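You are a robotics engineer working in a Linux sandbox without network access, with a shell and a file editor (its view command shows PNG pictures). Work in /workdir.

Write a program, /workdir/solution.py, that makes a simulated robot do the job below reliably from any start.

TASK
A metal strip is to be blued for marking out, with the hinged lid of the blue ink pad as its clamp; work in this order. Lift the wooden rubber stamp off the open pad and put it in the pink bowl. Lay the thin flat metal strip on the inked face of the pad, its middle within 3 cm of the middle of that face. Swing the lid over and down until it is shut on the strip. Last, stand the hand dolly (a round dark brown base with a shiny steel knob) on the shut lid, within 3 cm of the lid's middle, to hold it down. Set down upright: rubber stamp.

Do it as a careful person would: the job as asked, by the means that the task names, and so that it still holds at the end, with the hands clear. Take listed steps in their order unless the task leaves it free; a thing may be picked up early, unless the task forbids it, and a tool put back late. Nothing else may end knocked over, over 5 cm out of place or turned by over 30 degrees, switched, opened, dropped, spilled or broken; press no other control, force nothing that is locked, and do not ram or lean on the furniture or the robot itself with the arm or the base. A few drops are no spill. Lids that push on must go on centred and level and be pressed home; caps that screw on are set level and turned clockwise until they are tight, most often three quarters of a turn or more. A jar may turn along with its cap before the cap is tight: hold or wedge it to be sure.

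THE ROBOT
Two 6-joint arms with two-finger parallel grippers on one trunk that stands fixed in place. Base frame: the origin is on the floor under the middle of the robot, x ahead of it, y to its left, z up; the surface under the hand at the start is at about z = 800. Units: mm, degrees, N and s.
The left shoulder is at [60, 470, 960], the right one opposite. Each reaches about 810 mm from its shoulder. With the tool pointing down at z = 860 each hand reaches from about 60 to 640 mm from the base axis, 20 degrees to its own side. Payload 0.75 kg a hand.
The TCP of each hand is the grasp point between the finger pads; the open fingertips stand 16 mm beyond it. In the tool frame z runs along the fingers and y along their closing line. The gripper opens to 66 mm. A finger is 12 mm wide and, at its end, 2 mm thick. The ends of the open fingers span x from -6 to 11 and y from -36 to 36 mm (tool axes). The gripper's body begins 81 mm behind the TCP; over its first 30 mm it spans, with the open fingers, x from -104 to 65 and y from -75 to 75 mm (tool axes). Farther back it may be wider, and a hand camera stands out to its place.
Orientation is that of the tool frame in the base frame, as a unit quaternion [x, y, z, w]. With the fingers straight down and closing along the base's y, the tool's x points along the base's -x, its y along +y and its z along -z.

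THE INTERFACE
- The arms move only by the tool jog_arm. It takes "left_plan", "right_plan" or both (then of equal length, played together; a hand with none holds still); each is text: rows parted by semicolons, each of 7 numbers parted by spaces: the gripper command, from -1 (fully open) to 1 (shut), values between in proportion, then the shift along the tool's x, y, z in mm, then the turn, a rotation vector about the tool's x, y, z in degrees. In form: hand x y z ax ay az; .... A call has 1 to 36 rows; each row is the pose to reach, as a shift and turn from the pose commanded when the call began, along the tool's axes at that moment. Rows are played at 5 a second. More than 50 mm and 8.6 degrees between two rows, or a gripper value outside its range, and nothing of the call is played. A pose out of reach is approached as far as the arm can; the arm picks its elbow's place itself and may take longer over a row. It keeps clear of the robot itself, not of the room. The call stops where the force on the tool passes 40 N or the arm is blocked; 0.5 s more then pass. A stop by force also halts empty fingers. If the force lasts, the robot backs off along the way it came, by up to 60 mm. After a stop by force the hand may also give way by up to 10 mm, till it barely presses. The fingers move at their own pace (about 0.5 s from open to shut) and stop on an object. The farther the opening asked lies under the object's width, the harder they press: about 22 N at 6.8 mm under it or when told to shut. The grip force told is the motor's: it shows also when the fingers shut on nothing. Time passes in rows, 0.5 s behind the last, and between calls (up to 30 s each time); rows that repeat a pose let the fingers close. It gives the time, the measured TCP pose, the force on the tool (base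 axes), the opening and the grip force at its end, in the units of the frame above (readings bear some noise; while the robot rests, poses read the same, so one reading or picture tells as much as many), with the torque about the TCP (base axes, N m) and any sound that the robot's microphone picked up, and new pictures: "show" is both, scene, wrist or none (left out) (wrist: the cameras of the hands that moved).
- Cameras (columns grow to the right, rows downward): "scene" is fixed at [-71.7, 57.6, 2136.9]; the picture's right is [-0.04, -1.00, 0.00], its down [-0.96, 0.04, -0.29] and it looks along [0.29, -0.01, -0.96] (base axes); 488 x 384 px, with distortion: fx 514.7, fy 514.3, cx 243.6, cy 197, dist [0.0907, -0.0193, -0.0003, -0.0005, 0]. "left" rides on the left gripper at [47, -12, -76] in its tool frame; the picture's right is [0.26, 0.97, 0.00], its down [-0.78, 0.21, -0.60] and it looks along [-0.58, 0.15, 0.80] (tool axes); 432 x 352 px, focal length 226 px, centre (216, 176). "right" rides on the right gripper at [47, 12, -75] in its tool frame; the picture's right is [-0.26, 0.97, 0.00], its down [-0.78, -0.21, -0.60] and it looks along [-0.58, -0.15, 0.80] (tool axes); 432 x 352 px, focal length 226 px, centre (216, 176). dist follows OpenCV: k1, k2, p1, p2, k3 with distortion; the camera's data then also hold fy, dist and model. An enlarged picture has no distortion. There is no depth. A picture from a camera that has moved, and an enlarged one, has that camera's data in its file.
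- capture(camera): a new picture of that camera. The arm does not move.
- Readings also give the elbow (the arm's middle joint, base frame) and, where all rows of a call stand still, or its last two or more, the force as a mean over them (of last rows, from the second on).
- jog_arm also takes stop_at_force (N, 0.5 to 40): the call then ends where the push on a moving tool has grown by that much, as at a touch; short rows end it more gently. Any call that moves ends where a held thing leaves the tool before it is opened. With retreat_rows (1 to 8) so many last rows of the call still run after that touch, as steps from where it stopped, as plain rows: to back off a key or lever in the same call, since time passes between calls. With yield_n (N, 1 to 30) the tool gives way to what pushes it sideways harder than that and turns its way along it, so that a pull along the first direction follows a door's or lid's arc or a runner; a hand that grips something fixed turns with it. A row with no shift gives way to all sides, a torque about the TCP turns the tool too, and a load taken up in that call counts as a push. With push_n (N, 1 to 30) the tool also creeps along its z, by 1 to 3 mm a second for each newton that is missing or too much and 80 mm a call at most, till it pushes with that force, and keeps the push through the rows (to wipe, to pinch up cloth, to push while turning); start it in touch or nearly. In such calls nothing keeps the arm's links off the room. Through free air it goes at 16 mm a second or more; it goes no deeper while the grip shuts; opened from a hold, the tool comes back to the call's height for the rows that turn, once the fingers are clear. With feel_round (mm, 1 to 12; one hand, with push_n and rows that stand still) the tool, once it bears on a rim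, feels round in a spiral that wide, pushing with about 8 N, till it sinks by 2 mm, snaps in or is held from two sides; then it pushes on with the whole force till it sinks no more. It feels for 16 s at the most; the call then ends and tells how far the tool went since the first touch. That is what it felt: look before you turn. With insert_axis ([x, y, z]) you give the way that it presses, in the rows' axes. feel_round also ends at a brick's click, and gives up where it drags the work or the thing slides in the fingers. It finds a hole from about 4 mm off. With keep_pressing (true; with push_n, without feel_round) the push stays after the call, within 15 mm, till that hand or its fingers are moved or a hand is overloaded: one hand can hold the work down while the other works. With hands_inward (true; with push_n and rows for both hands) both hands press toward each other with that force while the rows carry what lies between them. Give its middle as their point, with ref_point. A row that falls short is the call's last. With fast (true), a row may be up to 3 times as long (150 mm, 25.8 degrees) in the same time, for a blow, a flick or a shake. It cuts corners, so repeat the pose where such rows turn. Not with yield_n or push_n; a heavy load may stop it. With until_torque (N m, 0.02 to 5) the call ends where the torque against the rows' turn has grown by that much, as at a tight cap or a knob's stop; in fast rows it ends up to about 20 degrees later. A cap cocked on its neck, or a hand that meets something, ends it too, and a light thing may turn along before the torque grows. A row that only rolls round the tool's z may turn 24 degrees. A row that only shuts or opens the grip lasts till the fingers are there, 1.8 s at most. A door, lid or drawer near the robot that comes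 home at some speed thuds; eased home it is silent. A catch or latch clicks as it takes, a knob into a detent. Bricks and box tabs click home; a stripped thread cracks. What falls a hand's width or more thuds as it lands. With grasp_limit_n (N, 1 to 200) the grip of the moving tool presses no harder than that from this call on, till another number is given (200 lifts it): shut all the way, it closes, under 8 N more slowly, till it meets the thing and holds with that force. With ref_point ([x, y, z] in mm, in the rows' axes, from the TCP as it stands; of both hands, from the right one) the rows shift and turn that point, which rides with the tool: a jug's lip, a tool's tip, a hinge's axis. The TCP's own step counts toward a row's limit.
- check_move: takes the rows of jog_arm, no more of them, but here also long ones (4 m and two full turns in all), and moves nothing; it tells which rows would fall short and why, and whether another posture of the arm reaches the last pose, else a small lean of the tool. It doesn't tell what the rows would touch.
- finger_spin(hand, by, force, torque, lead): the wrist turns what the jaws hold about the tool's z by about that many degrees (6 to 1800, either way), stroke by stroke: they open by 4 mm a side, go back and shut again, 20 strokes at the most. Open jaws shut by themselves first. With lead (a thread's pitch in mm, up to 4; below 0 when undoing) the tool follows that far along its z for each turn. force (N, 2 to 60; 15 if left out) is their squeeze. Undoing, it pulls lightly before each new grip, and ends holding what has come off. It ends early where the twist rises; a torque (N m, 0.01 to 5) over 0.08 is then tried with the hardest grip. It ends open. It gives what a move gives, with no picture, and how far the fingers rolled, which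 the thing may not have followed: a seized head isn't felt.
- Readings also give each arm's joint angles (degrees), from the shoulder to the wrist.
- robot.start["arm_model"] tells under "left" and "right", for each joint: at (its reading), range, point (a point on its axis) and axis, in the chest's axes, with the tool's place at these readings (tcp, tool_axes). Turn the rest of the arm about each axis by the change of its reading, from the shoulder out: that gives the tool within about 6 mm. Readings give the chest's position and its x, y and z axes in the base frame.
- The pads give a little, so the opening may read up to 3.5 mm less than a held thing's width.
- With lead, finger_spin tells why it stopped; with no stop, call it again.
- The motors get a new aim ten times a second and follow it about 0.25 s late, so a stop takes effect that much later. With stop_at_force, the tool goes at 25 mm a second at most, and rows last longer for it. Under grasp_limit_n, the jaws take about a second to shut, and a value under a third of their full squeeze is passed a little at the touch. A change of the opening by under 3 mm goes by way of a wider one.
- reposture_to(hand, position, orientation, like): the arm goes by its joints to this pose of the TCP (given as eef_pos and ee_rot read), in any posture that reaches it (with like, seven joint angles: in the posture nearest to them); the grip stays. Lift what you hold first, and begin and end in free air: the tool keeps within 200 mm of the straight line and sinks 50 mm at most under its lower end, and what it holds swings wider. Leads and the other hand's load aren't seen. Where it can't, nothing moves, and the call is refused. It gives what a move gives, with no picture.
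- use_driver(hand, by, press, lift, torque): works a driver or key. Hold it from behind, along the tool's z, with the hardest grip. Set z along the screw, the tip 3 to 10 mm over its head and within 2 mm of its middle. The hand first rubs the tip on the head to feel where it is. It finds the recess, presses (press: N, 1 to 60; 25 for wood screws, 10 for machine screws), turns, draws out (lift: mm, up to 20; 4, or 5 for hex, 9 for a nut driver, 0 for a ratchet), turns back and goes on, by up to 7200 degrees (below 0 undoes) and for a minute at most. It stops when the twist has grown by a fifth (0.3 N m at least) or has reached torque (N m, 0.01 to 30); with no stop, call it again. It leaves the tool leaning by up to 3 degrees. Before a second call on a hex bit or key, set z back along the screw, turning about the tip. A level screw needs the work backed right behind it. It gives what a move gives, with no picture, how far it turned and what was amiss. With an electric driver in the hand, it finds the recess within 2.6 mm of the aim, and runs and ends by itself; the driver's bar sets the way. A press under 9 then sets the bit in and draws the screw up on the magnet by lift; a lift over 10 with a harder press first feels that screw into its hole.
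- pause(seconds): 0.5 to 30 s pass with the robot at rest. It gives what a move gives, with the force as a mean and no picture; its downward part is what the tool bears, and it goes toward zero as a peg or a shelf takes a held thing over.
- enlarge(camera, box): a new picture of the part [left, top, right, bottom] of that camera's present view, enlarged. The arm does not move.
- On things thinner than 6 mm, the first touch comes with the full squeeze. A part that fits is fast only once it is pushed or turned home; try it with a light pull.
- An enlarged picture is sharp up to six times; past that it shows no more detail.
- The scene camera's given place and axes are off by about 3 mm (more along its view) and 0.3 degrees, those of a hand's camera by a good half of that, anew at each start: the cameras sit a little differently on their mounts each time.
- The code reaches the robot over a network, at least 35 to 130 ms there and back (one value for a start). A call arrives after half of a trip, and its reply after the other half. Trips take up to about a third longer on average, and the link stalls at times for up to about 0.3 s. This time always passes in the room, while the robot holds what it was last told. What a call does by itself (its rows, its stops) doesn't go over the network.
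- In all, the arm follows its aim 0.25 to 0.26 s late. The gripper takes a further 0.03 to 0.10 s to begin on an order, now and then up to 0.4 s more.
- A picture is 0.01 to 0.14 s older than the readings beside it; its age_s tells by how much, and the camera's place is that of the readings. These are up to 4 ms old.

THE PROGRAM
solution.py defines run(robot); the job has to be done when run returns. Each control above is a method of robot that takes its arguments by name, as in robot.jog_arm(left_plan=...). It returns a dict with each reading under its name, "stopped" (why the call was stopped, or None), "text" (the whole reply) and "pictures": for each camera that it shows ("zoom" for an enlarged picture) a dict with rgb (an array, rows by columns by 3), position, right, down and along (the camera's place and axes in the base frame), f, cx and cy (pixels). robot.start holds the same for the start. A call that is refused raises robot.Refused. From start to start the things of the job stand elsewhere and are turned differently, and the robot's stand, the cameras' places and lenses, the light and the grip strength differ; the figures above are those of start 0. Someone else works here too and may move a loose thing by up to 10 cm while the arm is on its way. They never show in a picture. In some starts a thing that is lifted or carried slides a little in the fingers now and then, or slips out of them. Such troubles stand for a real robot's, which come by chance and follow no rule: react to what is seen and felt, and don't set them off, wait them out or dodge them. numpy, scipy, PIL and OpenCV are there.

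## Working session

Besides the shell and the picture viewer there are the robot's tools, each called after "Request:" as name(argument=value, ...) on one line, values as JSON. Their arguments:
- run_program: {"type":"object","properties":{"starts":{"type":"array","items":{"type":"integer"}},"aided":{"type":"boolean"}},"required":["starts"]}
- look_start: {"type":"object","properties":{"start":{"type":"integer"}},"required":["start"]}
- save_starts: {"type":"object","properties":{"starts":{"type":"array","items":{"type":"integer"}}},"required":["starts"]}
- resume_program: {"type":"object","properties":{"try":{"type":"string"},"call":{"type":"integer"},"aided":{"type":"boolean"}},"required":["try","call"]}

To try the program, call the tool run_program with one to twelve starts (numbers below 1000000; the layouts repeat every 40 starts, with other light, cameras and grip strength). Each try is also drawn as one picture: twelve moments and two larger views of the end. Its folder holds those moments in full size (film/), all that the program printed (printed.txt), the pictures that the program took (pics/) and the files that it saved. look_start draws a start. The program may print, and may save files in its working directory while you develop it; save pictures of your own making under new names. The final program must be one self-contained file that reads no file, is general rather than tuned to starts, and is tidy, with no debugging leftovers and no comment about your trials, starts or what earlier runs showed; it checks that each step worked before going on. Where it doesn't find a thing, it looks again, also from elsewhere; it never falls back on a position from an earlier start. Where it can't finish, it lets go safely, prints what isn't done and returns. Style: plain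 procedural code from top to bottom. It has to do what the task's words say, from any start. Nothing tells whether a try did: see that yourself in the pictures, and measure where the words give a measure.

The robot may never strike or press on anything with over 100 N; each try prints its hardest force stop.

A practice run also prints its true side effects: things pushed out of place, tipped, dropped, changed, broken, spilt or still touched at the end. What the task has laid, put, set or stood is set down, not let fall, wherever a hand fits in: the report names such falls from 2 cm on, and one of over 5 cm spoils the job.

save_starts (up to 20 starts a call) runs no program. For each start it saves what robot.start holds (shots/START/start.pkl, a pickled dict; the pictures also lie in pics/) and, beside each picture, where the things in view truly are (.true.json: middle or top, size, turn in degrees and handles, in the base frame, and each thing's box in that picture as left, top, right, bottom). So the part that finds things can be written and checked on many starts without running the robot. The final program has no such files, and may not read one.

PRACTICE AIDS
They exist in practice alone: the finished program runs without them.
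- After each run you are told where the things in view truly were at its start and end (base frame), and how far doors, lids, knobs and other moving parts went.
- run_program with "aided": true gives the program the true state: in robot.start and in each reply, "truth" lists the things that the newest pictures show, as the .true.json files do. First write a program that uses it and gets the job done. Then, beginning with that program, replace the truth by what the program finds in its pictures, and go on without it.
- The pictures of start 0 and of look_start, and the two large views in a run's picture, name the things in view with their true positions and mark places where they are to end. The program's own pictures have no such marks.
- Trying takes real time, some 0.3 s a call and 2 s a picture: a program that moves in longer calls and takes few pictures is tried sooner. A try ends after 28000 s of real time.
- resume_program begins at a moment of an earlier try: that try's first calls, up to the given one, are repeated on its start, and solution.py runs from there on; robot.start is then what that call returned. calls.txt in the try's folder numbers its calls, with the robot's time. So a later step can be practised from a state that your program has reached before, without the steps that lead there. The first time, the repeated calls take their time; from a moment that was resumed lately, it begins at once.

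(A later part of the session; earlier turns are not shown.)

```bash
cd /workdir && cat src/0_note.py && cat src/1_vision.py
```

```text
def note(*a):
    print(*[np.round(v, 1) if isinstance(v, (np.ndarray, np.floating)) else round(v, 2) if isinstance(v, float) else v for v in a])
"""Blue a metal strip in the ink pad: stamp into the bowl, strip onto the pad, lid shut, dolly on top.

The scene camera finds the things and maps the table's grain. The hand cameras are located on
that map, which tells where the soft arms truly are. Units are mm, degrees and N, in the base frame.
"""
import cv2
import numpy as np
from scipy.optimize import least_squares
from scipy.spatial import ConvexHull
from scipy.spatial.transform import Rotation

TABLE = 800.0
UP = np.array([0.0, 0.0, 1.0])
MAP_CORNER, MAP_SIZE = (120, -480), (760, 1000)


# ---------------------------------------------------------------- shapes

def turn(vector):
    """Rotation matrix of a rotation vector in degrees."""
    return Rotation.from_rotvec(np.asarray(vector, float), degrees=True).as_matrix()


def turn_of(matrix):
    return Rotation.from_matrix(matrix).as_rotvec(degrees=True)


def unit(vector):
    return vector / (np.linalg.norm(vector) + 1e-9)


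def swing_to(start, end):
    """The shortest turn from one direction to another, as a rotation vector."""
    return unit(np.cross(start, end)) * np.degrees(np.arccos(np.clip(unit(start) @ unit(end), -1, 1)))


def tilt_of(thing):
    return np.linalg.norm(swing_to(thing["R"][:, 2], UP))


def heading(vector):
    return np.degrees(np.arctan2(vector[1], vector[0]))


def flat_distance(a, b):
    return float(np.hypot(a[0] - b[0], a[1] - b[1]))


def box(xs, ys, zs):
    return np.array([[x, y, z] for x in xs for y in ys for z in zs], float)


def slab(xs, ys, zs):
    """A box with points all over its top and bottom, so that it keeps its shape when a part is cut off."""
    return box(np.linspace(*xs, 7), np.linspace(*ys, 9), zs)


def turned(*profile):
    """Points of a convex body of revolution, from (radius, height) pairs."""
    a = np.radians(np.arange(0, 360, 15))
    return np.vstack([np.c_[r * np.cos(a), r * np.sin(a), np.full(len(a), z)] for r, z in profile])


# Each thing is a list of convex parts (the colours that it may show, points), with its origin in the middle of its foot.
SHAPES = {
    "stamp": [("orange steel", box((-14, 14), (-30, 30), (4, 19.5))),
              ("orange", turned((8.5, 19.5), (6.5, 36))),
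              ("orange", turned((6.5, 36), (8, 48))),
              ("orange", turned((8, 48), (13, 56.5), (14.5, 63), (13, 69.5), (9.3, 74.3), (5, 76.7), (0, 77.5)))],
    "dolly": [("brown", turned((30, 0), (30, 14), (26, 18))),
              ("brown", turned((13, 18), (13, 38))),
              ("steel wood", turned((13, 38), (18, 46), (18, 53), (12, 61), (0, 63)))],
    "strip": [("steel", box((-8, 8), (-25, 25), (2.8, 3)))],
    "bowl": [("pink steel", turned((48, 0), (84, 56)))],
    "pad": [("blue", slab((-33.5, 33.5), (-52.5, 52.5), (11, 13))),
            ("dark", slab((-36, 36), (-55, 55), (0, 11)))],
}
GRIP_POINT = {"stamp": UP * 62, "dolly": UP * 49, "strip": UP * 0, "bowl": UP * 0, "pad": UP * 0}
HIDDEN_BY = {"stamp": ("black", "pink"), "dolly": ("black",), "strip": ("black", "blue", "brown"),
             "bowl": ("black", "orange", "blue"), "pad": ("orange", "steel", "black", "brown")}
# Turns from upright in which a thing lies on a level surface, and some in which it may lean on something.
LYING = {"stamp": ([0, 90, 0], [110, 0, 0]), "dolly": ([0, 109, 0],)}
LEANING = {"stamp": ([0, 30, 0], [0, 75, 0], [90, 0, 0]), "dolly": ([0, 20, 0], [0, 90, 0])}
HINGE = np.array([37.0, 0.0, 11.0])
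LID_LENGTH, LID_THICK, TAB_LENGTH = 73.0, 8.0, 6.0
LID = [slab((-LID_LENGTH, -1), (-55, 55), (0, LID_THICK)),
       box((-LID_LENGTH - TAB_LENGTH, -LID_LENGTH), (-14, 14), (LID_THICK - 3, LID_THICK))]


def make_thing(kind, place, axes=np.eye(3), lid=0.0, leaning=False):
    return {"kind": kind, "p": np.array(place, float), "R": axes, "lid": lid, "leaning": leaning}


def on_lid(pad, points, angle=None):
    """Base coordinates of points given from the hinge, in the axes of the shut lid."""
    swing = turn([0, pad["lid"] if angle is None else angle, 0])
    return pad["p"] + (HINGE + np.asarray(points, float) @ swing.T) @ pad["R"].T


def parts_of(thing):
    parts = [(colour, thing["p"] + points @ thing["R"].T) for colour, points in SHAPES[thing["kind"]]]
    if thing["kind"] == "pad":
        parts += [("dark", on_lid(thing, points)) for points in LID]
    return parts


def points_of(thing):
    return np.vstack([points for _, points in parts_of(thing)] + [thing["p"]])


def resting(thing, height):
    """The thing, raised or lowered until its lowest point is at this height."""
    return dict(thing, p=thing["p"] + UP * (height - points_of(thing)[:, 2].min()))


# ---------------------------------------------------------------- pictures

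# Mean and spread of (log brightness, log red/green, log blue/green), relative to the table's wood.
COLOURS = {
    "wood": ((-0.10, 0.00, 0.00), (0.45, 0.035, 0.04)),
    "blue": ((-1.05, -0.35, 0.80), (0.45, 0.12, 0.22)),
    "brown": ((-1.10, 0.15, 0.06), (0.35, 0.07, 0.08)),
    "orange": ((-0.20, 0.10, -0.16), (0.40, 0.05, 0.06)),
    "pink": ((0.25, 0.04, 0.22), (0.30, 0.07, 0.045)),
    "steel": ((0.20, -0.15, 0.20), (0.45, 0.04, 0.06)),
    "black": ((-1.45, -0.14, 0.20), (0.35, 0.09, 0.12)),
}


def make_view(picture, tint=None):
    """A picture's camera, its colours relative to the wood, and each pixel's colour class."""
    logs = np.log(cv2.GaussianBlur(picture["rgb"].astype(np.float32), (0, 0), 0.7) + 6)
    tone = np.dstack([logs[..., 1], logs[..., 0] - logs[..., 1], logs[..., 2] - logs[..., 1]])
    woody = (tone[..., 0] > 4.1) & (tone[..., 1] > 0.08) & (tone[..., 1] < 0.45) & (tone[..., 2] < -0.13)
    if tint is not None:
        woody &= np.linalg.norm(tone[..., 1:] - tint, axis=-1) < 0.08
    if woody.sum() > 300:
        wood = np.median(tone[woody], axis=0)
    else:
        wood = np.r_[4.9, (0.2, -0.29) if tint is None else tint]
    tone = (tone - wood).astype(np.float32)
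    odds = {name: (1 + (((tone - np.float32(mean)) / np.float32(spread)) ** 2).sum(-1) / 8) ** -5.5
            for name, (mean, spread) in COLOURS.items()}
    total = sum(odds.values()) + 1e-7
    odds["dark"] = odds["blue"] + odds["black"] + odds["brown"]
    axes = np.array([picture["right"], picture["down"], picture["along"]], float).T
    return {"p": np.array(picture["position"], float), "R": Rotation.from_matrix(axes).as_matrix(),
            "f": np.array([picture["f"], picture.get("fy", picture["f"])]),
            "centre": np.array([picture["cx"], picture["cy"]]) - 0.5, "dist": picture.get("dist"),
            "rgb": picture["rgb"], "tone": tone, "tint": wood[1:], "fingers": [],
            "is": {name: value / total for name, value in odds.items()}}


def project(view, points):
    """Pixels of base points; those behind the camera land far outside the picture."""
    local = (points - view["p"]) @ view["R"]
    xy = np.where(local[..., 2:] > 5, local[..., :2] / np.maximum(local[..., 2:], 5), 20.0)
    if view["dist"] is not None:
        k1, k2, p1, p2, k3 = view["dist"]
        x, y = xy[..., 0], xy[..., 1]
        r2 = np.minimum(x * x + y * y, 1.0)
        tangential = np.stack([2 * p1 * x * y + p2 * (r2 + 2 * x * x), p1 * (r2 + 2 * y * y) + 2 * p2 * x * y], -1)
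        xy = xy * (1 + r2 * (k1 + r2 * (k2 + r2 * k3)))[..., None] + tangential
    return xy * view["f"] + view["centre"]


def sample(image, pixels):
    return cv2.remap(image, pixels.astype(np.float32), None, cv2.INTER_LINEAR)


def in_picture(view, pixels, margin=0):
    size = np.array(view["rgb"].shape[1::-1])
    return ((pixels >= margin) & (pixels <= size - 1 - margin)).all(-1)


def in_sight(view, points):
    """Which points lie in the picture and are not behind the fingers."""
    rays = (points - view["p"]) @ view["R"]
    seen = in_picture(view, project(view, points), 3)
    for planes in view["fingers"]:
        slope = rays @ planes[:, :3].T + 1e-9
        cut = -planes[:, 3] / slope
        seen &= np.where(slope < 0, cut, 0).max(1) > np.where(slope > 0, cut, 1).min(1).clip(None, 1)
    return seen


def level_grid(corner, size, step, height):
    x, y = np.meshgrid(corner[0] + np.arange(0, size[0], step), corner[1] + np.arange(0, size[1], step))
    return np.dstack([x, y, np.full(x.shape, float(height))])


# ---------------------------------------------------------------- finding things

def outline(view, thing):
    """Points along the thing's outline: base points, outward normals in the picture, and part numbers."""
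    hulls = []
    for number, (colour, points) in enumerate(parts_of(thing)):
        depth = np.linalg.norm(points.mean(0) - view["p"])
        points = points[in_picture(view, project(view, points), -600)]
        if len(points) > 3:
            pixels = project(view, points)
            order = cv2.convexHull(pixels.astype(np.float32), returnPoints=False).ravel()
            sides = np.roll(pixels[order], -1, 0) - pixels[order]
            lengths = np.linalg.norm(sides, axis=1) + 1e-9
            hulls.append({"number": number, "colour": colour.split()[0], "depth": depth, "corners": points[order],
                          "pixels": pixels[order], "lengths": lengths,
                          "normals": np.c_[sides[:, 1], -sides[:, 0]] / lengths[:, None]})
    spacing = np.clip(sum(hull["lengths"].sum() for hull in hulls) / 200, 1.5, 6)
    result = [(np.zeros((0, 3)), np.zeros((0, 2)), np.zeros(0, int))]
    for hull in hulls:
        ends = np.cumsum(hull["lengths"])
        along = np.arange(spacing / 2, ends[-1], spacing)
        side = np.searchsorted(ends, along)
        share = ((ends[side] - along) / hull["lengths"][side])[:, None]
        points = hull["corners"][side] * share + np.roll(hull["corners"], -1, 0)[side] * (1 - share)
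        seen = np.ones(len(points), bool)
        beyond = project(view, points) + hull["normals"][side]
        for other in hulls:
            if other is not hull and (other["colour"] == hull["colour"] or other["depth"] < hull["depth"]):
                seen &= ((beyond[:, None] - other["pixels"]) * other["normals"]).sum(-1).max(1) > 0
        result.append((points[seen], hull["normals"][side][seen], np.full(seen.sum(), hull["number"])))
    return [np.concatenate(column) for column in zip(*result)]


def edges_near(view, thing, reach):
    """For each outline point in the picture, the best edge within reach (pixels) of it."""
    points, normals, part = outline(view, thing)
    pixels = project(view, points)
    keep = in_sight(view, points)
    if keep.sum() < 8:
        return None
    points, normals, part, pixels = points[keep], normals[keep], part[keep], pixels[keep]
    steps = np.arange(-reach - 3, reach + 3.25, 0.5)
    lines = pixels[:, None] + steps[:, None] * normals[:, None]
    tone = sample(view["tone"], lines) / np.float32([0.35, 0.1, 0.1])
    change = np.linalg.norm(tone[:, 8:-4] - tone[:, 4:-8], axis=-1)
    border = np.zeros_like(change)
    for i, (colours, _) in enumerate(parts_of(thing)):
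        shown = [sample(view["is"][colour], lines[part == i]) for colour in colours.split() if i in part]
        for own, worth in [(sum(shown), 1.0), (shown[0], 0.5)] if shown else ():
            inner, outer = (own[:, :-12] + own[:, 2:-10]) / 2, (own[:, 12:] + own[:, 10:-2]) / 2
            border[part == i] = np.maximum(border[part == i], inner * (1 - outer) * worth)
    strength = change / (change + 0.7) * np.sqrt(border)
    offsets = steps[6:-6]
    best = np.argmax(strength * (change + 0.1) ** 0.5 * np.exp(-0.5 * (offsets / (reach + 1)) ** 2), axis=1)
    hidden = sum(sample(view["is"][colour], lines[:, :1])[:, 0] for colour in HIDDEN_BY[thing["kind"]])
    return {"points": points, "normals": normals, "part": part, "offset": offsets[best],
            "strength": strength[np.arange(len(best)), best], "hidden": hidden, "framed": keep.sum() / min(len(keep), 200),
            "around": lines[:, -1:]}


def silhouette(view, thing):
    mask = np.zeros(view["rgb"].shape[:2], np.uint8)
    for _, points in parts_of(thing):
        cv2.fillConvexPoly(mask, cv2.convexHull(project(view, points).round().astype(np.int32)), 1)
    return mask > 0


def match_of(view, thing):
    """How well the picture bears out the thing's pose, from 0 to 1."""
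    edges = edges_near(view, thing, 1)
    if edges is None:
        return 0.0
    on_edge = np.minimum(edges["strength"] / 0.5, 1)
    counts = 1 - edges["hidden"] * (1 - on_edge)
    shown = min(1.0, counts.mean() * edges["framed"])
    match = on_edge.sum() / (counts.sum() + 1e-6) * (0.75 + 0.25 * shown) * min(1.0, shown / (0.25 if view["fingers"] else 0.5))
    if thing["kind"] == "strip":
        beside = sum(sample(view["is"][colour], edges["around"]) for colour in ("wood", "blue", "pink", "brown"))
        match *= min(1.0, beside.mean() / 0.7)
    if thing["kind"] == "stamp" and not view["fingers"]:
        inside = project(view, thing["p"] + slab((-10, 10), (-26, 26), (8, 16)) @ thing["R"].T)[None]
        match *= min(1.0, 1.25 * sum(sample(view["is"][colour], inside) for colour in ("orange", "steel", "blue")).mean())
    if thing["kind"] == "pad" and not view["fingers"]:
        blue = view["is"]["blue"] > 0.6
        covered = cv2.dilate(silhouette(view, thing).astype(np.uint8), np.ones((3, 3))) > 0
        near = silhouette(view, make_thing("pad", thing["p"], thing["R"] * [3, 2, 1]))
        match *= min(1.0, (blue & covered).sum() / (covered.sum() + 1) / 0.3)
        match *= ((blue & covered).sum() / ((blue & (near | covered)).sum() + 1)) ** 2
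    return float(match)


def fit(view, thing, slack, reaches=(8, 5, 3, 2, 2)):
    """Move the thing's outline onto the picture's edges, and rate the match.

    slack tells how far x, y, z, the turns about them and the lid's angle may be off.
    """
    slack = np.maximum(np.array(slack, float), 1e-3)
    thing, moved = dict(thing), np.zeros(7)
    for reach in reaches:
        edges = edges_near(view, thing, reach)
        if edges is None:
            break
        points, offsets = edges["points"], edges["offset"]
        pivot = thing["R"] @ GRIP_POINT[thing["kind"]]
        swing = np.cross(thing["R"][:, 1], np.radians(points - on_lid(thing, [0, 0, 0])))
        motions = np.array([*np.broadcast_to(np.eye(3)[:, None], (3, *points.shape)),
                            *[np.cross(axis, np.radians(points - thing["p"] - pivot)) for axis in np.eye(3)],
                            swing * (edges["part"] > 1)[:, None]])
        slopes = ((project(view, points + motions) - project(view, points)) * edges["normals"]).sum(-1).T
        step = np.zeros(7)
        for _ in range(4):
            weight = edges["strength"] ** 2 / (1 + ((offsets - slopes @ step) / (0.35 * reach)) ** 2) / reach
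            step = np.linalg.solve(slopes.T @ (slopes * weight[:, None]) + np.diag(slack ** -2.0),
                                   slopes.T @ (weight * offsets) - moved / slack ** 2)
        moved += step
        thing["p"] = thing["p"] + step[:3] + pivot - turn(step[3:6]) @ pivot
        thing["R"] = turn(step[3:6]) @ thing["R"]
        thing["lid"] = float(np.clip(thing["lid"] + step[6], 0, 170))
    return dict(thing, match=match_of(view, thing))


def spots(view, colour, height, radius, count):
    """The places on the table over which, at this height, a patch of this colour and size stands out most."""
    grid = level_grid(MAP_CORNER, MAP_SIZE, 3, TABLE + height)
    shown = sample(view["is"][colour], project(view, grid))
    response = cv2.GaussianBlur(shown, (0, 0), radius / 6) - cv2.GaussianBlur(shown, (0, 0), radius / 2)
    peaks = np.argwhere((response >= cv2.dilate(response, np.ones((9, 9)))) & (response > 0.04))
    peaks = sorted(map(tuple, peaks), key=lambda peak: -response[peak])
    return [grid[peak] - UP * height for peak in peaks[:count]]


def upright_guesses(view, kind):
    """Poses in which a thing of this kind might stand in the view."""
    if kind == "bowl":
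        return [make_thing(kind, place) for place in spots(view, "pink", 50, 90, 3)]
    if kind == "dolly":
        return [make_thing(kind, place) for place in spots(view, "brown", 15, 40, 4) + spots(view, "steel", 52, 18, 8)]
    if kind == "pad":
        return [make_thing(kind, place - turn(UP * yaw)[:, 0] * back, turn(UP * yaw), lid)
                for place in spots(view, "blue", 25, 80, 1) for yaw in range(0, 360, 20)
                for lid, back in ((0, 0), (60, 0), (120, 15), (120, 30), (165, 37))]
    places = spots(view, "steel", 3, 16, 14) if kind == "strip" else spots(view, "orange", 30, 28, 3)
    return [make_thing(kind, place, turn(UP * yaw)) for place in places for yaw in range(0, 180, 30)]


def toppled_guesses(view, kind, leaning):
    """Poses in which a thing of this kind might lie or lean in the view."""
    colour, heights = ("orange", (25, 55)) if kind == "stamp" else ("brown", (10,))
    poses = [turn(UP * yaw) @ turn(fall) for yaw in range(0, 360, 30) for fall in (LEANING if leaning else LYING)[kind]]
    return [resting(make_thing(kind, place - R[:, 2] * height, R, leaning=leaning), TABLE)
            for place in spots(view, colour, 20, 28, 2) for R in poses for height in heights]


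def slack_of(thing, shift, rise=0.0):
    """How a thing is free to differ from a guess: in few ways, if it rests on a level surface."""
    if thing["leaning"]:
        return [shift, shift, 5, 6, 6, shift, 0]
    round_thing = thing["kind"] in ("bowl", "dolly") and tilt_of(thing) < 10
    return [shift, shift, rise, 0, 0, 0 if round_thing else shift, shift if thing["kind"] == "pad" else 0]


def best_fit(view, guesses):
    found = sorted((fit(view, guess, slack_of(guess, 30), (10, 6, 3)) for guess in guesses),
                   key=lambda thing: -thing["match"])
    return max((fit(view, thing, slack_of(thing, 10), (3, 2, 2)) for thing in found[:4]),
               key=lambda thing: thing["match"], default={"match": 0.0})


def search(view, kind, before=None):
    """The best match for a thing of this kind anywhere in the view.

    A shut pad looks alike from both ends, so it is taken to face roughly as it did before.
    """
    best = best_fit(view, [guess for guess in upright_guesses(view, kind)
                           if kind != "pad" or not before or guess["R"][:, 0] @ before["R"][:, 0] > 0.5])
    for leaning in (False, True):
        if kind in LYING and best["match"] < 0.8:
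            toppled = best_fit(view, toppled_guesses(view, kind, leaning))
            if toppled["match"] > best["match"] + 0.06 and tilt_of(toppled) > 12:
                best = toppled
    return best


# ---------------------------------------------------------------- locating a hand camera

MAP_GRID = level_grid(MAP_CORNER, MAP_SIZE, 1, TABLE)


def grain_seen(view):
    """The table's grain as the view shows it, on the map's grid, and where that is valid."""
    bare = (view["is"]["wood"] > 0.3).astype(np.uint8)
    bare = cv2.erode(cv2.morphologyEx(bare, cv2.MORPH_CLOSE, np.ones((7, 7))), np.ones((7, 7)))
    pixels = project(view, MAP_GRID)
    rays = MAP_GRID - view["p"]
    sharp = (rays ** 2).sum(-1) / np.abs(rays[..., 2]) < 3.3 * view["f"][0]
    valid = (sample(bare.astype(np.float32), pixels) > 0.99) & sharp
    level = np.log(sample(view["rgb"].astype(np.float32).sum(-1), pixels) + 10)
    weight = valid.astype(np.float32)
    fine, coarse = (cv2.GaussianBlur(level * weight, (0, 0), width) / (cv2.GaussianBlur(weight, (0, 0), width) + 1e-3)
                    for width in (1, 4))
    return np.clip(fine - coarse, -0.12, 0.12) * weight, valid


def match_patches(grain_map, view, reach):
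    """Table points as the view places them, where the map has them, and how sure each axis is."""
    grain, valid = grain_seen(view)
    half, seen, mapped, sure = 18, [], [], []
    usable = (cv2.blur(np.float32(valid), (37, 37)) > 0.65) & (cv2.blur(np.float32(grain_map != 0), (37, 37)) > 0.5)
    edge = half + reach
    for y, x in np.argwhere(usable[edge:-edge:12, edge:-edge:12]) * 12 + edge:
        score = cv2.matchTemplate(grain_map[y - edge:y + edge + 1, x - edge:x + edge + 1],
                                  grain[y - half:y + half + 1, x - half:x + half + 1], cv2.TM_CCORR_NORMED)
        _, top, _, (i, j) = cv2.minMaxLoc(score)
        if top > 0.4 and 0 < min(i, j) and max(i, j) < 2 * reach:
            before = np.array([score[j, i - 1], score[j - 1, i]])
            after = np.array([score[j, i + 1], score[j + 1, i]])
            bend = 2 * top - before - after + 1e-6
            seen.append(MAP_GRID[y, x])
            mapped.append(MAP_GRID[y, x, :2] + [i - reach, j - reach] + (after - before) / (2 * bend))
            sure.append(np.minimum(np.sqrt(bend / 0.1), 1))
    return np.array(seen), np.array(mapped), np.array(sure)


def softened(misses, scale):
    """Misses reshaped so that those far over the scale count little in a sum of squares."""
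    return np.sign(misses) * scale * np.sqrt(np.log1p((misses / scale) ** 2))


def locate_camera(grain_map, view):
    """The view with its camera moved to where its grain fits the map, or None."""
    moved = np.zeros(6)
    located = view
    for reach, scales in ((28, (10, 4, 2)), (8, (1.5, 0.5)), (4, (1.0, 0.5))):
        seen, mapped, sure = match_patches(grain_map, located, reach)
        if len(seen) < 15:
            return None
        rays = (seen - located["p"]) @ located["R"]

        def misses(change):
            place, way = view["p"] + change[:3], rays @ (turn(change[3:]) @ view["R"]).T
            return ((place + way * (TABLE - place[2]) / way[:, 2:])[:, :2] - mapped) * sure

        for scale in scales:
            prior = 1 / np.array([6, 6, 6, 2, 2, 2])
            moved = least_squares(lambda change: np.r_[softened(misses(change).ravel(), scale), change * prior],
                                  moved).x
        located = dict(view, p=view["p"] + moved[:3], R=turn(moved[3:]) @ view["R"])
        agree = np.linalg.norm(misses(moved), axis=1) < 0.7
    trusted = agree.sum() >= 25 and agree.mean() > 0.6
    plausible = np.linalg.norm(moved[:3]) < 30 and np.linalg.norm(moved[3:]) < 9
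    return dict(located, support=int(agree.sum())) if trusted and plausible else None
```

```bash
cd /workdir && cat src/2_motion.py
```

```text
# ---------------------------------------------------------------- moving the arms

HANDS = ("left", "right")
JOINTS = [0, 1, 3, 4, 5, 6]
OPEN, TIP, FLANK = 66.0, 16.0, 0.25
TIP_CORNER = np.array([6.5, 0.0, TIP])
# Spreads of an arm's hidden errors: its joints' offsets, then shift and turn of the map and of its camera's mount.
ERROR_SPREAD = np.r_[0.6, 0.4, 0.4, 2.2, 1.5, 2.4, np.repeat([4.5, 0.2, 1.5, 0.15], 3)]
ERROR_DRIFT = np.repeat([0.0, 0.0, 0.3, 0.04, 0.0, 0.0], 3)
LOCATING_NOISE = np.repeat([0.4, 0.07], 3)


def make_rig(robot):
    """Everything that is known about the robot and the table."""
    rig = {"robot": robot, "now": robot.start, "things": {}, "tint": {}, "done": {}, "failed": [], "fell": set(),
           "map": np.zeros(MAP_GRID.shape[:2], np.float32)}
    for hand in HANDS:
        model = robot.start["arm_model"][hand]
        points = np.array(model["point"])[JOINTS] + robot.start["chest position"]
        axes = np.array(model["axis"])[JOINTS]
        tcp = np.array(model["tcp"]) + robot.start["chest position"]
        rig[hand] = {"at": np.array(model["at"])[JOINTS], "range": np.array(model["range"])[JOINTS],
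                     "points": points, "axes": axes / np.linalg.norm(axes, axis=1)[:, None], "tcp": tcp,
                     "tool": Rotation.from_matrix(np.array(model["tool_axes"]).T).as_matrix(),
                     "links": np.linalg.norm(np.diff([points[1], points[2], points[4], tcp], axis=0), axis=1),
                     "shoulder": points[1], "way": np.zeros(6), "opening": OPEN, "held": None,
                     "errors": np.zeros(18), "doubt": np.diag(ERROR_SPREAD ** 2)}
    return rig


def forward(arm, angles):
    """The tool's place, axes and Jacobian (per degree) at these joint angles."""
    R, t, axes, points = np.eye(3), np.zeros(3), [], []
    for axis, point, change in zip(arm["axes"], arm["points"], np.radians(angles - arm["at"])):
        axes.append(R @ axis)
        points.append(R @ point + t)
        joint = cv2.Rodrigues(axis * change)[0]
        t, R = t + R @ (point - joint @ point), R @ joint
    p = R @ arm["tcp"] + t
    return p, R @ arm["tool"], np.c_[np.radians(np.cross(axes, p - np.array(points))), axes].T


def inverse(arm, p, R, angles):
    """The joint angles near the given ones that put the tool at this pose."""
    scale = np.array([1, 1, 1, 3, 3, 3])
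    for _ in range(25):
        place, axes, jacobian = forward(arm, angles)
        miss, jacobian = np.r_[p - place, turn_of(R @ axes.T)] * scale, jacobian * scale[:, None]
        step = np.linalg.solve(jacobian.T @ jacobian + 0.02 * np.eye(6), jacobian.T @ miss)
        angles = angles + step / max(1.0, np.abs(step).max() / 15)
        if np.abs(step).max() < 0.01:
            break
    return angles


def posture(arm, p, R):
    """The upper arm's slope, the bends of elbow and wrist and the rolls of forearm and hand at this pose."""
    upper, fore, hand = arm["links"]
    reach = p - R[:, 2] * hand - arm["shoulder"]
    length = np.linalg.norm(reach)
    elbow = np.arccos(np.clip((length ** 2 - upper ** 2 - fore ** 2) / (2 * upper * fore), -1, 1))
    droop = np.arcsin(reach[2] / length) - np.arctan2(upper * np.sin(elbow), fore + upper * np.cos(elbow))
    x, y, z = R.T @ turn(UP * heading(reach)) @ turn([0, -np.degrees(droop), 0])
    return np.degrees([droop + elbow, elbow, np.arccos(np.clip(z[0], -1, 1)),
                       np.arctan2(z[1], -z[2]), np.arctan2(y[0], -x[0])])


def friction_lag(arm, angles, way):
    """How far each joint rests from its command after it has moved this way (+1, -1 or 0)."""
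    p, R, _ = forward(arm, angles)
    lever = flat_distance(p - R[:, 2] * arm["links"][2], arm["shoulder"])
    rising = np.array([-0.12, -0.65, -0.4, -0.25, -0.3, -0.2])
    falling = np.array([0.12, max(0.6, 0.0045 * lever - 0.4), 0.6, 0.25, 0.35, 0.2])
    return (rising + falling) / 2 + way * (rising - falling) / 2


def read_pose(rig, hand):
    return np.array(rig["now"][hand + "_eef_pos"]), Rotation.from_quat(rig["now"][hand + "_ee_rot"]).as_matrix()


def read_angles(rig, hand):
    return np.array(rig["now"][hand + "_joint angles"])[JOINTS]


def error_terms(arm, angles):
    """How each hidden error shifts and turns the tool at these joint angles."""
    _, R, jacobian = forward(arm, angles)
    return np.c_[jacobian, np.eye(6), np.kron(np.eye(2), R)]


def correction(arm, angles):
    """The shift and the turn from the tool's pose as read to its true one."""
    error = error_terms(arm, angles) @ arm["errors"]
    return error[:3], turn(error[3:])


def learn_errors(arm, angles, shift, twist):
    """Update the hidden errors by a measured correction, as a Kalman filter does."""
    terms, doubt = error_terms(arm, angles), arm["doubt"] + np.diag(ERROR_DRIFT ** 2)
    gain = doubt @ terms.T @ np.linalg.inv(terms @ doubt @ terms.T + np.diag(LOCATING_NOISE ** 2))
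    arm["errors"] = arm["errors"] + gain @ (np.r_[shift, turn_of(twist)] - terms @ arm["errors"])
    arm["doubt"] = doubt - gain @ terms @ doubt


def tool_pose(rig, hand):
    """Where the tool truly is."""
    (p, R), (shift, twist) = read_pose(rig, hand), correction(rig[hand], read_angles(rig, hand))
    return p + shift, twist @ R


def between(a, b, step, degrees=5.0):
    """Evenly spaced poses after a, up to b."""
    swing = turn_of(b[1] @ a[1].T)
    count = int(np.ceil(max(np.linalg.norm(b[0] - a[0]) / step, np.linalg.norm(swing) / degrees, 1e-6)))
    return [(a[0] + (b[0] - a[0]) * k / count, turn(swing * k / count) @ a[1]) for k in range(1, count + 1)]


def route(arm, a, b, step):
    """Poses after a, up to b, turning the way round that keeps the hand's roll within its range."""
    swing = turn_of(b[1] @ a[1].T)
    if np.linalg.norm(swing) < 120:
        return between(a, b, step)
    roll = (posture(arm, *a)[4] + posture(arm, *b)[4]) / 2
    middle = min((((a[0] + b[0]) / 2, turn(UP * yaw) @ turn(swing / 2) @ a[1]) for yaw in (0, 180)),
                 key=lambda pose: abs(posture(arm, *pose)[4] - roll))
    return between(a, middle, step) + between(middle, b, step)


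def jog(rig, hand, rows, **options):
    """Play rows of (opening, shift, turn). True if nothing stopped them."""
    plan = ";".join(" ".join(f"{value:.3f}" for value in (1 - 2 * opening / OPEN, *shift, *swing))
                    for opening, shift, swing in rows)
    rig["now"] = rig["robot"].jog_arm(**{hand + "_plan": plan}, **options)
    rig[hand]["opening"] = rows[-1][0]
    return rig["now"]["stopped"] is None


def move(rig, hand, poses, step=25.0):
    """Take the tool through these poses, step mm a row, leading each joint by its friction lag."""
    arm = rig[hand]
    path = [tool_pose(rig, hand)]
    for pose in poses:
        path += route(arm, path[-1], pose, step)
    del path[0]
    while path:
        angles = inverse(arm, *read_pose(rig, hand), read_angles(rig, hand))
        aims = [forward(arm, angles - friction_lag(arm, angles, arm["way"]))[:2]]
        rested = angles
        while path and len(aims) < 31:
            (p, R), (shift, twist) = path.pop(0), correction(arm, angles)
            angles = inverse(arm, p - shift, twist.T @ R, angles)
            going = np.abs(angles - rested) > 0.12
            arm["way"] = np.where(going, np.sign(angles - rested), arm["way"])
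            rested = np.where(going, angles, rested)
            aims += between(aims[-1], forward(arm, angles - friction_lag(arm, angles, arm["way"]))[:2], 48, 8)
        p0, R0 = aims[0]
        if not jog(rig, hand, [(arm["opening"], R0.T @ (p - p0), turn_of(R0.T @ R)) for p, R in aims[1:37]]):
            return False
    return True


def settle(rig, hand, pose, within=2.0, step=25.0, via=()):
    """Move to a pose and correct until the tool rests there. True if it got there unhindered."""
    for poses in ([*via, pose], [pose], [pose], [pose], [pose]):
        if not move(rig, hand, poses, step):
            return False
        p, R = tool_pose(rig, hand)
        miss = np.linalg.norm(p - pose[0])
        if miss < within and np.linalg.norm(turn_of(R @ pose[1].T)) < within:
            break
    return miss < 3 * within + 4


def set_fingers(rig, hand, opening, rows=1):
    """Open or shut the fingers over so many rows; returns the opening that they reach."""
    openings = np.linspace(min(rig["now"][hand + "_width"], OPEN), opening, rows + 1)[1:]
    if not jog(rig, hand, [(value, np.zeros(3), np.zeros(3)) for value in (*openings, opening)]):
        jog(rig, hand, [(opening, np.zeros(3), np.zeros(3))] * 2)
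    return rig["now"][hand + "_width"]


def touch_down(rig, hand, limit):
    """Lower the tool in small steps until it stalls on something, then ease the pressure. True if it stalled."""
    top, shortfall = tool_pose(rig, hand)[0][2], 0.0
    while top - tool_pose(rig, hand)[0][2] < limit:
        p, R = tool_pose(rig, hand)
        if not move(rig, hand, [(p - UP * 2.5, R)]):
            return True
        shortfall = max(0.0, shortfall + 2.5 - (p[2] - tool_pose(rig, hand)[0][2]))
        if shortfall > 4.5:
            jog(rig, hand, [(rig[hand]["opening"], R.T @ UP * (shortfall + 0.5), np.zeros(3))])
            return True
    return False


def tool_axes(azimuth, lean, roll=0.0):
    """Fingers down, leaning forward toward the azimuth, then rolled about their own axis."""
    return turn(UP * azimuth) @ turn([0, 180 - lean, 0]) @ turn(UP * roll)


def stand_off(pose, distance):
    """A pose back along the fingers and above the given one."""
    return pose[0] + unit(UP - pose[1][:, 2]) * distance, pose[1]


def backed(pose, distance):
    return pose[0] - pose[1][:, 2] * distance, pose[1]


def raised(pose, height):
    return pose[0] + UP * height, pose[1]


def azimuth_to(rig, hand, place):
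    return heading(place - rig[hand]["shoulder"])


def facing(R):
    """The azimuth toward which a tool with these axes leans, or would lean."""
    return heading(np.cross(R[:, 1], UP))


def park(rig, hand):
    """Raise the hand and take it to its own side, out of the scene camera's sight lines; a load stays upright."""
    arm, (p, R) = rig[hand], tool_pose(rig, hand)
    axes = turn(-UP * facing(R)) @ R if arm["held"] else tool_axes(0, 0)
    home = arm["shoulder"] + [190, 0, 80] + (UP + axes[:, 2]) * arm["links"][2]
    if np.linalg.norm(p - home) > 40:
        inward = unit((arm["shoulder"] - p) * [1, 1, 0])
        rise = max(0.0, TABLE + (190 if arm["held"] else 160) - p[2])
        move(rig, hand, [(p + (UP + inward * 0.3) * rise, R), (home, axes)], 35)


# ---------------------------------------------------------------- keeping clear of things

def finger_points(opening, step=6):
    """Points on the fingers, which widen from their tips like pyramids, in tool axes."""
    points = []
    for back in np.r_[0:36:step, 36:90:2 * step]:
        half = min(4 + FLANK * back, 21)
        ys = max(opening, 0.2) / 2 + np.linspace(0.08 * back, min(2 + 0.43 * back, 27), 3)
        points.append(box(np.linspace(2.5 - half, 2.5 + half, 5), np.r_[ys, -ys], [TIP - back]))
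    return np.vstack(points)


def gripper_points(opening):
    """Points on the fingers, their rail and the two cameras, in tool axes."""
    return np.vstack([finger_points(opening),
                      box((-24, 0, 24), np.linspace(-76, 76, 11), (-73, -98)),
                      box((38, 50, 62), (-26, -9, 9, 26), (-72, -85, -98)),
                      box((-120, -100, -80, -60), (-26, 0, 26), (-88, -130))])


def planes_of(points):
    return np.unique(ConvexHull(points).equations.round(4), axis=0)


def body_of(points):
    """A convex body, as its middle, its radius and the planes of its faces."""
    return points.mean(0), np.linalg.norm(points - points.mean(0), axis=1).max(), planes_of(points)


def obstacles(rig, without=()):
    """The known things as convex bodies."""
    bodies = []
    for kind, thing in rig["things"].items():
        parts = [points for _, points in parts_of(thing)]
        if kind == "bowl":
            wall = np.array([[44, 0, 0], [49, 0, 0], [80, 0, 56], [86, 0, 56]], float)
            parts = [thing["p"] + np.vstack([wall @ turn(UP * a).T, wall @ turn(UP * (a + 30)).T])
                     for a in range(0, 360, 30)]
        names = ["pad", "pad", "lid", "lid"] if kind == "pad" else [kind] * len(parts)
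        bodies += [part for part, name in zip(parts, names) if name not in without]
    return [body_of(points) for points in bodies]


def clearance(bodies, points, pose):
    """The gap between points that ride with the tool and the nearest body, 30 mm at most.

    The table counts only for the gripper's own body: the fingers and their load may touch it.
    """
    placed = pose[0] + points @ pose[1].T
    gap = placed[points[:, 2] < -70, 2].min(initial=TABLE + 30) - TABLE
    for middle, radius, planes in bodies:
        near = placed[np.linalg.norm(placed - middle, axis=1) < radius + gap]
        if len(near):
            gap = min(gap, (near @ planes[:, :3].T + planes[:, 3]).max(1).min())
    return gap


def strain(arm, poses):
    """Zero for poses that the arm takes with ease, more near its limits, infinite beyond them."""
    slope, elbow, wrist, forearm_roll, hand_roll = np.array([posture(arm, *pose) for pose in poses]).T
    if (slope.min() < 11 or elbow.min() < 17 or elbow.max() > 150 or wrist.min() < 10 or wrist.max() > 120
            or np.abs(forearm_roll).max() > 110 or np.abs(hand_roll).max() > 160):
        return np.inf
    return (1.5 * max(0.0, 36 - elbow.min()) + max(0.0, 22 - wrist.min())
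            + max(0.0, np.abs(hand_roll).max() - 70) / 10)


def crowding(gap):
    return np.inf if gap < 2 else 4 * max(0.0, 14 - gap)


def cheapest(plans):
    return min((plan for plan in plans if plan and np.isfinite(plan["cost"])), key=lambda plan: plan["cost"],
               default=None)


def clear_path(bodies, points, path):
    """The path, raised so that the points pass as low as is safe over the bodies."""
    heights = []
    for p, R in path:
        rise = 0.0
        while clearance(bodies, points, (p + UP * rise, R)) < 14 and rise < 150:
            rise += 4
        heights.append(p[2] + rise)
    return [(np.r_[p[:2], max(heights[max(0, i - 1):i + 2])], R) for i, (p, R) in enumerate(path)]


def detour(arm, bodies, start, end, height):
    """Poses at this height from start to end, bent so that a load goes round tall things where the arm can."""
    straight = [start] + route(arm, start, end, 15)
    share = np.linspace(0, 1, len(straight))[:, None]
    line = np.array([np.r_[p[:2], height] for p, _ in straight])
    sideways = unit(np.cross(UP, end[0] - start[0]))
    plans = []
    for bend in range(-120, 121, 30):
        for skew in (0.6, 1.0, 1.7):
            places = line + sideways * bend * np.sin(np.pi * share ** skew)
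            steps = np.linalg.norm(np.gradient(places, axis=0), axis=1)
            risk = sum(np.maximum(radius + 30 - np.hypot(*(places - middle)[:, :2].T), 0) * (middle[2] - TABLE)
                       for middle, radius, _ in bodies) / 700
            path = [(place, R) for place, (_, R) in zip(places, straight)]
            plans.append({"cost": steps @ (1 + risk) + min(strain(arm, path[1::2]), 1000), "path": path})
    return [start, *cheapest(plans)["path"][1:-1], end]
```

```bash
cd /workdir && sed -n 1,330p src/3_job.py
```

```text
# ---------------------------------------------------------------- looking

KINDS = ("pad", "bowl", "stamp", "strip", "dolly")
FACE, LID_TOP, BOWL_FLOOR = 13.0, HINGE[2] + LID_THICK, 4.0
SURE_MATCH, GOOD_MATCH, FAIR_MATCH = 0.7, 0.6, 0.45


def take_view(rig, camera):
    view = make_view(rig["robot"].capture(camera=camera)["pictures"][camera], rig["tint"].get(camera))
    rig["tint"].setdefault(camera, view["tint"])
    return view


def close_view(rig, wide, place):
    """An enlarged scene picture of the table around a place; its grain goes into the map."""
    height, width = wide["rgb"].shape[:2]
    half = min(190 * wide["f"][0] / np.linalg.norm(place - wide["p"]), height / 2) * np.array([width / height, 1])
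    middle = np.clip(project(wide, place), half, [width, height] - half)
    reply = rig["robot"].enlarge(camera="scene", box=[int(value) for value in (*(middle - half), *(middle + half))])
    view = make_view(reply["pictures"]["zoom"], wide["tint"])
    grain, valid = grain_seen(view)
    rig["map"][valid] = grain[valid]
    return view


def foot_height(rig, thing):
    """The height of the surface on which the thing rests."""
    pad, bowl = rig["things"].get("pad"), rig["things"].get("bowl")
    if thing["kind"] in ("pad", "bowl"):
        return TABLE
    middle = thing["p"] + thing["R"] @ GRIP_POINT[thing["kind"]] / 3
    ahead, aside, _ = (middle - pad["p"]) @ pad["R"] if pad else (np.inf, np.inf, 0)
    if abs(aside) < 55 and -36 < ahead < (110 if pad["lid"] > 155 else 36):
        return TABLE + (FACE if pad["lid"] > 30 else LID_TOP)
    if bowl and flat_distance(middle, bowl["p"]) < 60:
        return TABLE + BOWL_FLOOR
    return TABLE


def refit(rig, view, thing):
    """Fit the thing anew, resting on whatever is under it."""
    return fit(view, resting(thing, foot_height(rig, thing)), slack_of(thing, 10))


def survey(rig):
    """Park the hands and find the things with the scene camera."""
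    for hand in HANDS:
        park(rig, hand)
    rig["wide"], closer = take_view(rig, "scene"), []
    held = [rig[hand]["held"]["kind"] for hand in HANDS if rig[hand]["held"]]
    for kind in KINDS:
        before = rig["things"].pop(kind, None)
        if kind in held or kind == "strip" and rig["things"].get("pad", {"lid": 180})["lid"] < 75:
            continue
        thing = search(rig["wide"], kind, before)
        if thing["match"]:
            thing = refit(rig, rig["wide"], thing)
            view = next((view for view in closer if in_picture(view, project(view, thing["p"]), 95)), None)
            if view is None:
                view = close_view(rig, rig["wide"], thing["p"])
                closer.append(view)
            thing = refit(rig, view, thing)
            if thing["match"] < 0.8 and (other := search(view, kind, before))["match"]:
                thing = max(thing, refit(rig, view, other), key=lambda thing: thing["match"])
            note("  scene", kind, thing["p"], heading(thing["R"][:, 0]), thing["lid"], thing["match"], *([thing["R"][:, 2] * 100] if tilt_of(thing) > 5 else []))
            if thing["match"] > GOOD_MATCH:
                rig["things"][kind] = thing


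def hand_view(rig, hand):
    """A picture from the hand's camera. Where the grain tells its true place, the arm's errors are learnt from it."""
    arm, angles, view = rig[hand], read_angles(rig, hand), take_view(rig, hand)
    p, R = read_pose(rig, hand)
    lever, axes = view["p"] - p, view["R"]
    fingers = finger_points(rig["now"][hand + "_width"])
    view["fingers"] = [planes_of((fingers[fingers[:, 1] * side > 0] @ R.T - lever) @ axes) - [0, 0, 0, 1]
                       for side in (-1, 1)]
    shift, twist = correction(arm, angles)
    tilts = [(0, 0)] if arm["errors"].any() else [(0, 0), (4, 0), (-4, 0), (0, 4), (0, -4)]
    for tilt in tilts:
        guess = turn([*tilt, 0]) @ twist
        located = locate_camera(rig["map"], dict(view, p=p + shift + guess @ lever, R=guess @ axes))
        if located:
            twist = located["R"] @ axes.T
            learn_errors(arm, angles, located["p"] - twist @ lever - p, twist)
            break
    note("  locate", hand, located and located["support"], correction(arm, angles)[0] - shift, correction(arm, angles)[0], turn_of(correction(arm, angles)[1]))
    shift, twist = correction(arm, angles)
    return dict(located or dict(view, p=p + shift + twist @ lever, R=twist @ axes), located=bool(located))


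def other_views(rig):
    """Enlarged parts of the whole table, then views of it from each hand."""
    for x in (300, 600):
        for y in (0, 280, -280):
            yield close_view(rig, rig["wide"], np.array([x, y, TABLE]))
    for hand, side in zip(HANDS, (1, -1)):
        for x, y, azimuth in ((520, 300, -80), (230, 180, -15)):
            move(rig, hand, [(np.array([x, y * side, TABLE + 230]), tool_axes(azimuth * side, 0))], 35)
            yield hand_view(rig, hand)
        park(rig, hand)


def look_around(rig, kind):
    """Look again, and from elsewhere, for a thing of which the survey is not sure."""
    for view in other_views(rig):
        thing, known = search(view, kind, rig["things"].get(kind)), rig["things"].get(kind, {"match": GOOD_MATCH})
        thing = refit(rig, view, thing) if thing["match"] else thing
        note("  around", kind, thing.get("p"), thing["match"])
        if thing["match"] > known["match"]:
            rig["things"][kind] = thing
            if thing["match"] > SURE_MATCH:
                break
    for hand in HANDS:
        park(rig, hand)


def sight(view, thing, any_lid=False):
    """The thing as the hand's camera sees it near its expected place, or None."""
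    slack = slack_of(thing, 8, 1.5 if view["located"] else 3)
    starts = [dict(thing, lid=lid) for lid in range(0, 171, 15) if any_lid] + [thing]
    start = max((fit(view, start, slack, (8, 5, 3)) for start in starts), key=lambda thing: thing["match"])
    seen = max((fit(view, dict(thing, lid=start["lid"]), slack, reaches)
                for reaches in ((8, 5, 3, 2, 2), (28, 16, 8, 5, 3, 2))), key=lambda thing: thing["match"])
    note("  sight", thing["kind"], seen["p"] - thing["p"], turn_of(seen["R"] @ thing["R"].T), seen["match"], *([thing["lid"], seen["lid"]] if thing["kind"] == "pad" else []))
    moved = np.linalg.norm(seen["p"] - thing["p"])
    return seen if seen["match"] > (FAIR_MATCH if moved < 6 else GOOD_MATCH) and moved < 25 else None


def approach(rig, hand, pose):
    """Come to a pose from above, stopping on the way to locate the hand where its camera sees the table."""
    p, R = pose
    to_upright = swing_to(R[:, 2], -UP)
    above = raised((p, turn(unit(to_upright) * max(0.0, np.linalg.norm(to_upright) - 32)) @ R),
                   max(0.0, TABLE + 150 - p[2]))
    inward = unit((rig[hand]["shoulder"] - p) * [1, 1, 0])
    above = min(((above[0] + inward * back, above[1]) for back in range(0, 160, 10)),
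                key=lambda pose: strain(rig[hand], [pose]))
    rig[hand]["opening"] = OPEN
    if not move(rig, hand, [above], 30):
        return False
    hand_view(rig, hand)
    start = tool_pose(rig, hand)
    path = clear_path(obstacles(rig), gripper_points(OPEN), [start] + route(rig[hand], start, pose, 15))
    return settle(rig, hand, path[-1], 5, 20, path[1:-1])


# ---------------------------------------------------------------- planning grips

def shyness(rig, task, R):
    """A cost for tool axes like those with which the same task has failed."""
    return 20 * sum(task == other and np.linalg.norm(turn_of(R @ axes.T)) < 20 for other, axes in rig["failed"])


def holding_pose(thing, held):
    """The tool's pose in which the thing lies as held, that is, as given in tool axes."""
    R = thing["R"] @ held["R"].T
    return thing["p"] - R @ held["p"], R


def in_tool(thing, pose):
    return dict(thing, p=(thing["p"] - pose[0]) @ pose[1], R=pose[1].T @ thing["R"])


def from_tool(held, pose):
    return dict(held, p=pose[0] + pose[1] @ held["p"], R=pose[1] @ held["R"])


def swung(held, share=1.0):
    """The held thing once it has swung this share of the way round its knob into line with the fingers."""
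    swing, knob = turn(swing_to(held["R"][:, 2], -UP) * share), held["R"] @ GRIP_POINT[held["kind"]]
    return dict(held, p=held["p"] + knob - swing @ knob, R=swing @ held["R"])


def grips(rig, hand, thing):
    """Ways to grip the thing, as (cost, tool pose, width between the fingers)."""
    for lean in range(0, 58, 4):
        if thing["kind"] == "strip":
            for quarter, along in [(90, 0), (90, -10), (90, 10), (270, 0), (270, -10), (270, 10), (0, 0), (180, 0)]:
                R = tool_axes(heading(thing["R"][:, 0]) + quarter, lean)
                point = thing["p"] + thing["R"][:, 1] * along - R @ [2.5 + min(lean / 6, 3), 0, TIP]
                point[2] = thing["p"][2] - (R @ TIP_CORNER)[2]
                yield (lean + abs(along), (point, R), 16.0) if quarter % 180 else (lean + 25, (point, R), 50.0)
            continue
        knob, width = thing["p"] + thing["R"] @ GRIP_POINT[thing["kind"]], KNOB_WIDTH[thing["kind"]]
        for aside in (0, -20, 20, -45, 45):
            R = tool_axes(azimuth_to(rig, hand, knob) + aside, lean)
            if tilt_of(thing) < 10:
                yield lean + abs(aside) / 3, (knob - R @ [2.5, 0, 4], R), width
                continue
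            across = unit(np.cross(thing["R"][:, 2], R[:, 2]))
            for y in (across, -across) if abs(across[2]) < 0.35 else ():
                R = np.c_[np.cross(y, R[:, 2]), y, R[:, 2]]
                yield lean + 100 * abs(y[2]), (knob - R @ [2.5, 0, 6], R), width


def goal_on(base, kind):
    """Where a thing is to rest on the bowl or the pad."""
    return base["p"] + base["R"][:, 2] * {"stamp": BOWL_FLOOR, "strip": FACE, "dolly": LID_TOP}[kind]


def spare_room(held, R, pad):
    """How much nearer to a pad's front edge a strip, held with the tool's axes at R, could safely lie."""
    if not pad or held["kind"] != "strip":
        return 0.0
    return 20 - np.abs(points_of(dict(held, p=np.zeros(3))) @ R.T @ pad["R"][:, 0]).max()


def put_pose(held, R, goal, pad=None):
    """The tool's pose with axes R that rests the held thing on the goal; on a pad's face, away from its lid."""
    thing, room = from_tool(held, (np.zeros(3), R)), spare_room(held, R, pad)
    if room > 0:
        goal = goal - pad["R"][:, 0] * min(room, 5)
    return goal - np.r_[thing["p"][:2], points_of(thing)[:, 2].min()], R


def plan_put(rig, hand, held, width, goal, pad=None):
    """The tool's axes that suit the arm best for setting the held thing down upright at the goal."""
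    bodies = obstacles(rig, [held["kind"], pad and "pad"])
    level, points = held["R"].T, gripper_points(width + RELEASE[held["kind"]])
    tips, price = ((0, 6, 12, 18, 24), 1.5) if held["kind"] == "strip" else ((0, -3, 3, -6, 6), 6)
    choices = sorted((abs(aside) / 5 + abs(tip) * price, aside, tip)
                     for aside in (0, -20, 20, -40, 40, -65, 65, -100, 100, -140, 140) for tip in tips)
    best = None
    for cost, aside, tip in choices:
        if best and best["cost"] <= cost:
            break
        R = turn(UP * (azimuth_to(rig, hand, goal) + aside - facing(level))) @ level @ turn([0, -tip, 0])
        pose = put_pose(held, R, goal, pad)
        cost += strain(rig[hand], [pose, raised(pose, HOVER[held["kind"]])]) + 2.5 * max(0.0, -spare_room(held, R, pad))
        if np.isfinite(cost):
            best = cheapest([best, {"cost": cost + crowding(clearance(bodies, points, pose)), "R": R}])
    return best


def plan_carry(rig, thing, goal, pad=None):
    """The hand and the grip that carry the thing to the goal with the least trouble, or None."""
    kind = thing["kind"]
    bodies = obstacles(rig, [kind, foot_height(rig, thing) > TABLE + BOWL_FLOOR and "pad"])
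    if tilt_of(thing) > 10:
        bodies.append(body_of(parts_of(thing)[0][1]))
    choices = [(cost + strain(rig[hand], [pose, backed(pose, 70), raised(pose, 40)]) + shyness(rig, kind, pose[1]),
                hand, pose, width) for hand in HANDS for cost, pose, width in grips(rig, hand, thing)]
    best = None
    for cost, hand, pose, width in sorted(choices, key=lambda choice: choice[0]):
        if cost >= (best["cost"] if best else np.inf):
            break
        gaps = {opening: min(clearance(bodies, gripper_points(opening), backed(pose, back)) for back in (0, 20, 45))
                for opening in (min(OPEN, width + 26), width + 14)}
        opening = min(gaps, key=lambda opening: crowding(gaps[opening]) - opening)
        cost += crowding(gaps[opening]) + (12 if opening == width + 14 else 0)
        held = in_tool(thing, pose)
        carried = swung(held) if tilt_of(thing) > 10 else held
        put = cost < (best["cost"] if best else np.inf) and plan_put(rig, hand, carried, width, goal, pad)
        if put:
            best = cheapest([best, {"cost": cost + put["cost"], "hand": hand, "held": held, "width": width,
                                    "opening": opening, "goal": goal,
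                                    "left": from_tool(carried, put_pose(carried, put["R"], goal, pad))}])
    return best


def free_spots(rig, view, near):
    """Places with bare table all around them, the nearest first."""
    grid = level_grid(MAP_CORNER, MAP_SIZE, 5, TABLE)
    bare = sample(view["is"]["wood"] + view["is"]["orange"] * 0.5, project(view, grid)) > 0.3
    room = 5 * cv2.distanceTransform(cv2.medianBlur(bare.astype(np.uint8), 3), cv2.DIST_L2, 3)
    spots = grid[::8, ::8][room[::8, ::8] > 60]
    return sorted((spot for spot in spots if all(flat_distance(spot, thing["p"]) > 75
                                                 for thing in rig["things"].values())),
                  key=lambda spot: flat_distance(spot, near))


def plan_relay(rig, thing, goal, pad):
    """A first carry to a free spot from which a second one reaches the goal."""
    plans = []
    for spot in free_spots(rig, rig["wide"], np.array([400.0, 0.0]))[:8]:
        first = plan_carry(rig, thing, spot)
        second = first and plan_carry(rig, first["left"], goal, pad)
        if second:
            plans.append(dict(first, cost=first["cost"] + second["cost"] / 2 + 30, relay=True))
    return cheapest(plans)


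# ---------------------------------------------------------------- picking and placing

KNOB_WIDTH = {"stamp": 28.0, "dolly": 36.0}
RELEASE = {"stamp": 22.0, "strip": 7.0, "dolly": 22.0}
HOVER = {"stamp": 60.0, "strip": 35.0, "dolly": 30.0}
BASE = {"stamp": "bowl", "strip": "pad", "dolly": "pad"}


def pick(rig, thing, plan):
    """Grip a thing, correcting by the hand's camera on the way down. True if the fingers hold it."""
    hand, hover = plan["hand"], 10 if thing["kind"] == "strip" else 0
    note("pick", thing["kind"], hand, plan["cost"], "z", holding_pose(thing, plan["held"])[1][:, 2] * 100, plan["width"], plan["opening"], plan["goal"])
    if not approach(rig, hand, backed(holding_pose(thing, plan["held"]), 70)):
        return False
    thing = first = sight(hand_view(rig, hand), thing)
    rig[hand]["opening"] = plan["opening"]
    for attempt in range(4):
        if not thing:
            return False
        pose = raised(holding_pose(thing, plan["held"]), hover)
        miss = pose[0] - tool_pose(rig, hand)[0]
        if np.hypot(*miss[:2]) < 2.5 and abs(miss[2]) < 4 or attempt == 3:
            break
        if not settle(rig, hand, pose, 2, 10):
            return False
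        thing = sight(hand_view(rig, hand), first)
    note("  miss", miss)
    if hover:
        touch_down(rig, hand, 20)
    width = set_fingers(rig, hand, 0.0, 4)
    note("  width", width, rig["now"][hand + "_gripper_force"])
    if not -6 < width - plan["width"] < 4:
        return False
    held = in_tool(thing, tool_pose(rig, hand))
    rig[hand]["held"] = dict(held, p=held["p"] * [1, 0, 1] + plan["held"]["p"] * [0, 1, 0], width=width)
    return True


def still_holds(rig, hand):
    """Whether the fingers' opening says that the thing is still between them."""
    arm = rig[hand]
    if arm["held"] and rig["now"][hand + "_width"] < arm["held"]["width"] / 4:
        rig["fell"].add(arm["held"]["kind"])
        arm["held"] = None
    return arm["held"] is not None
```

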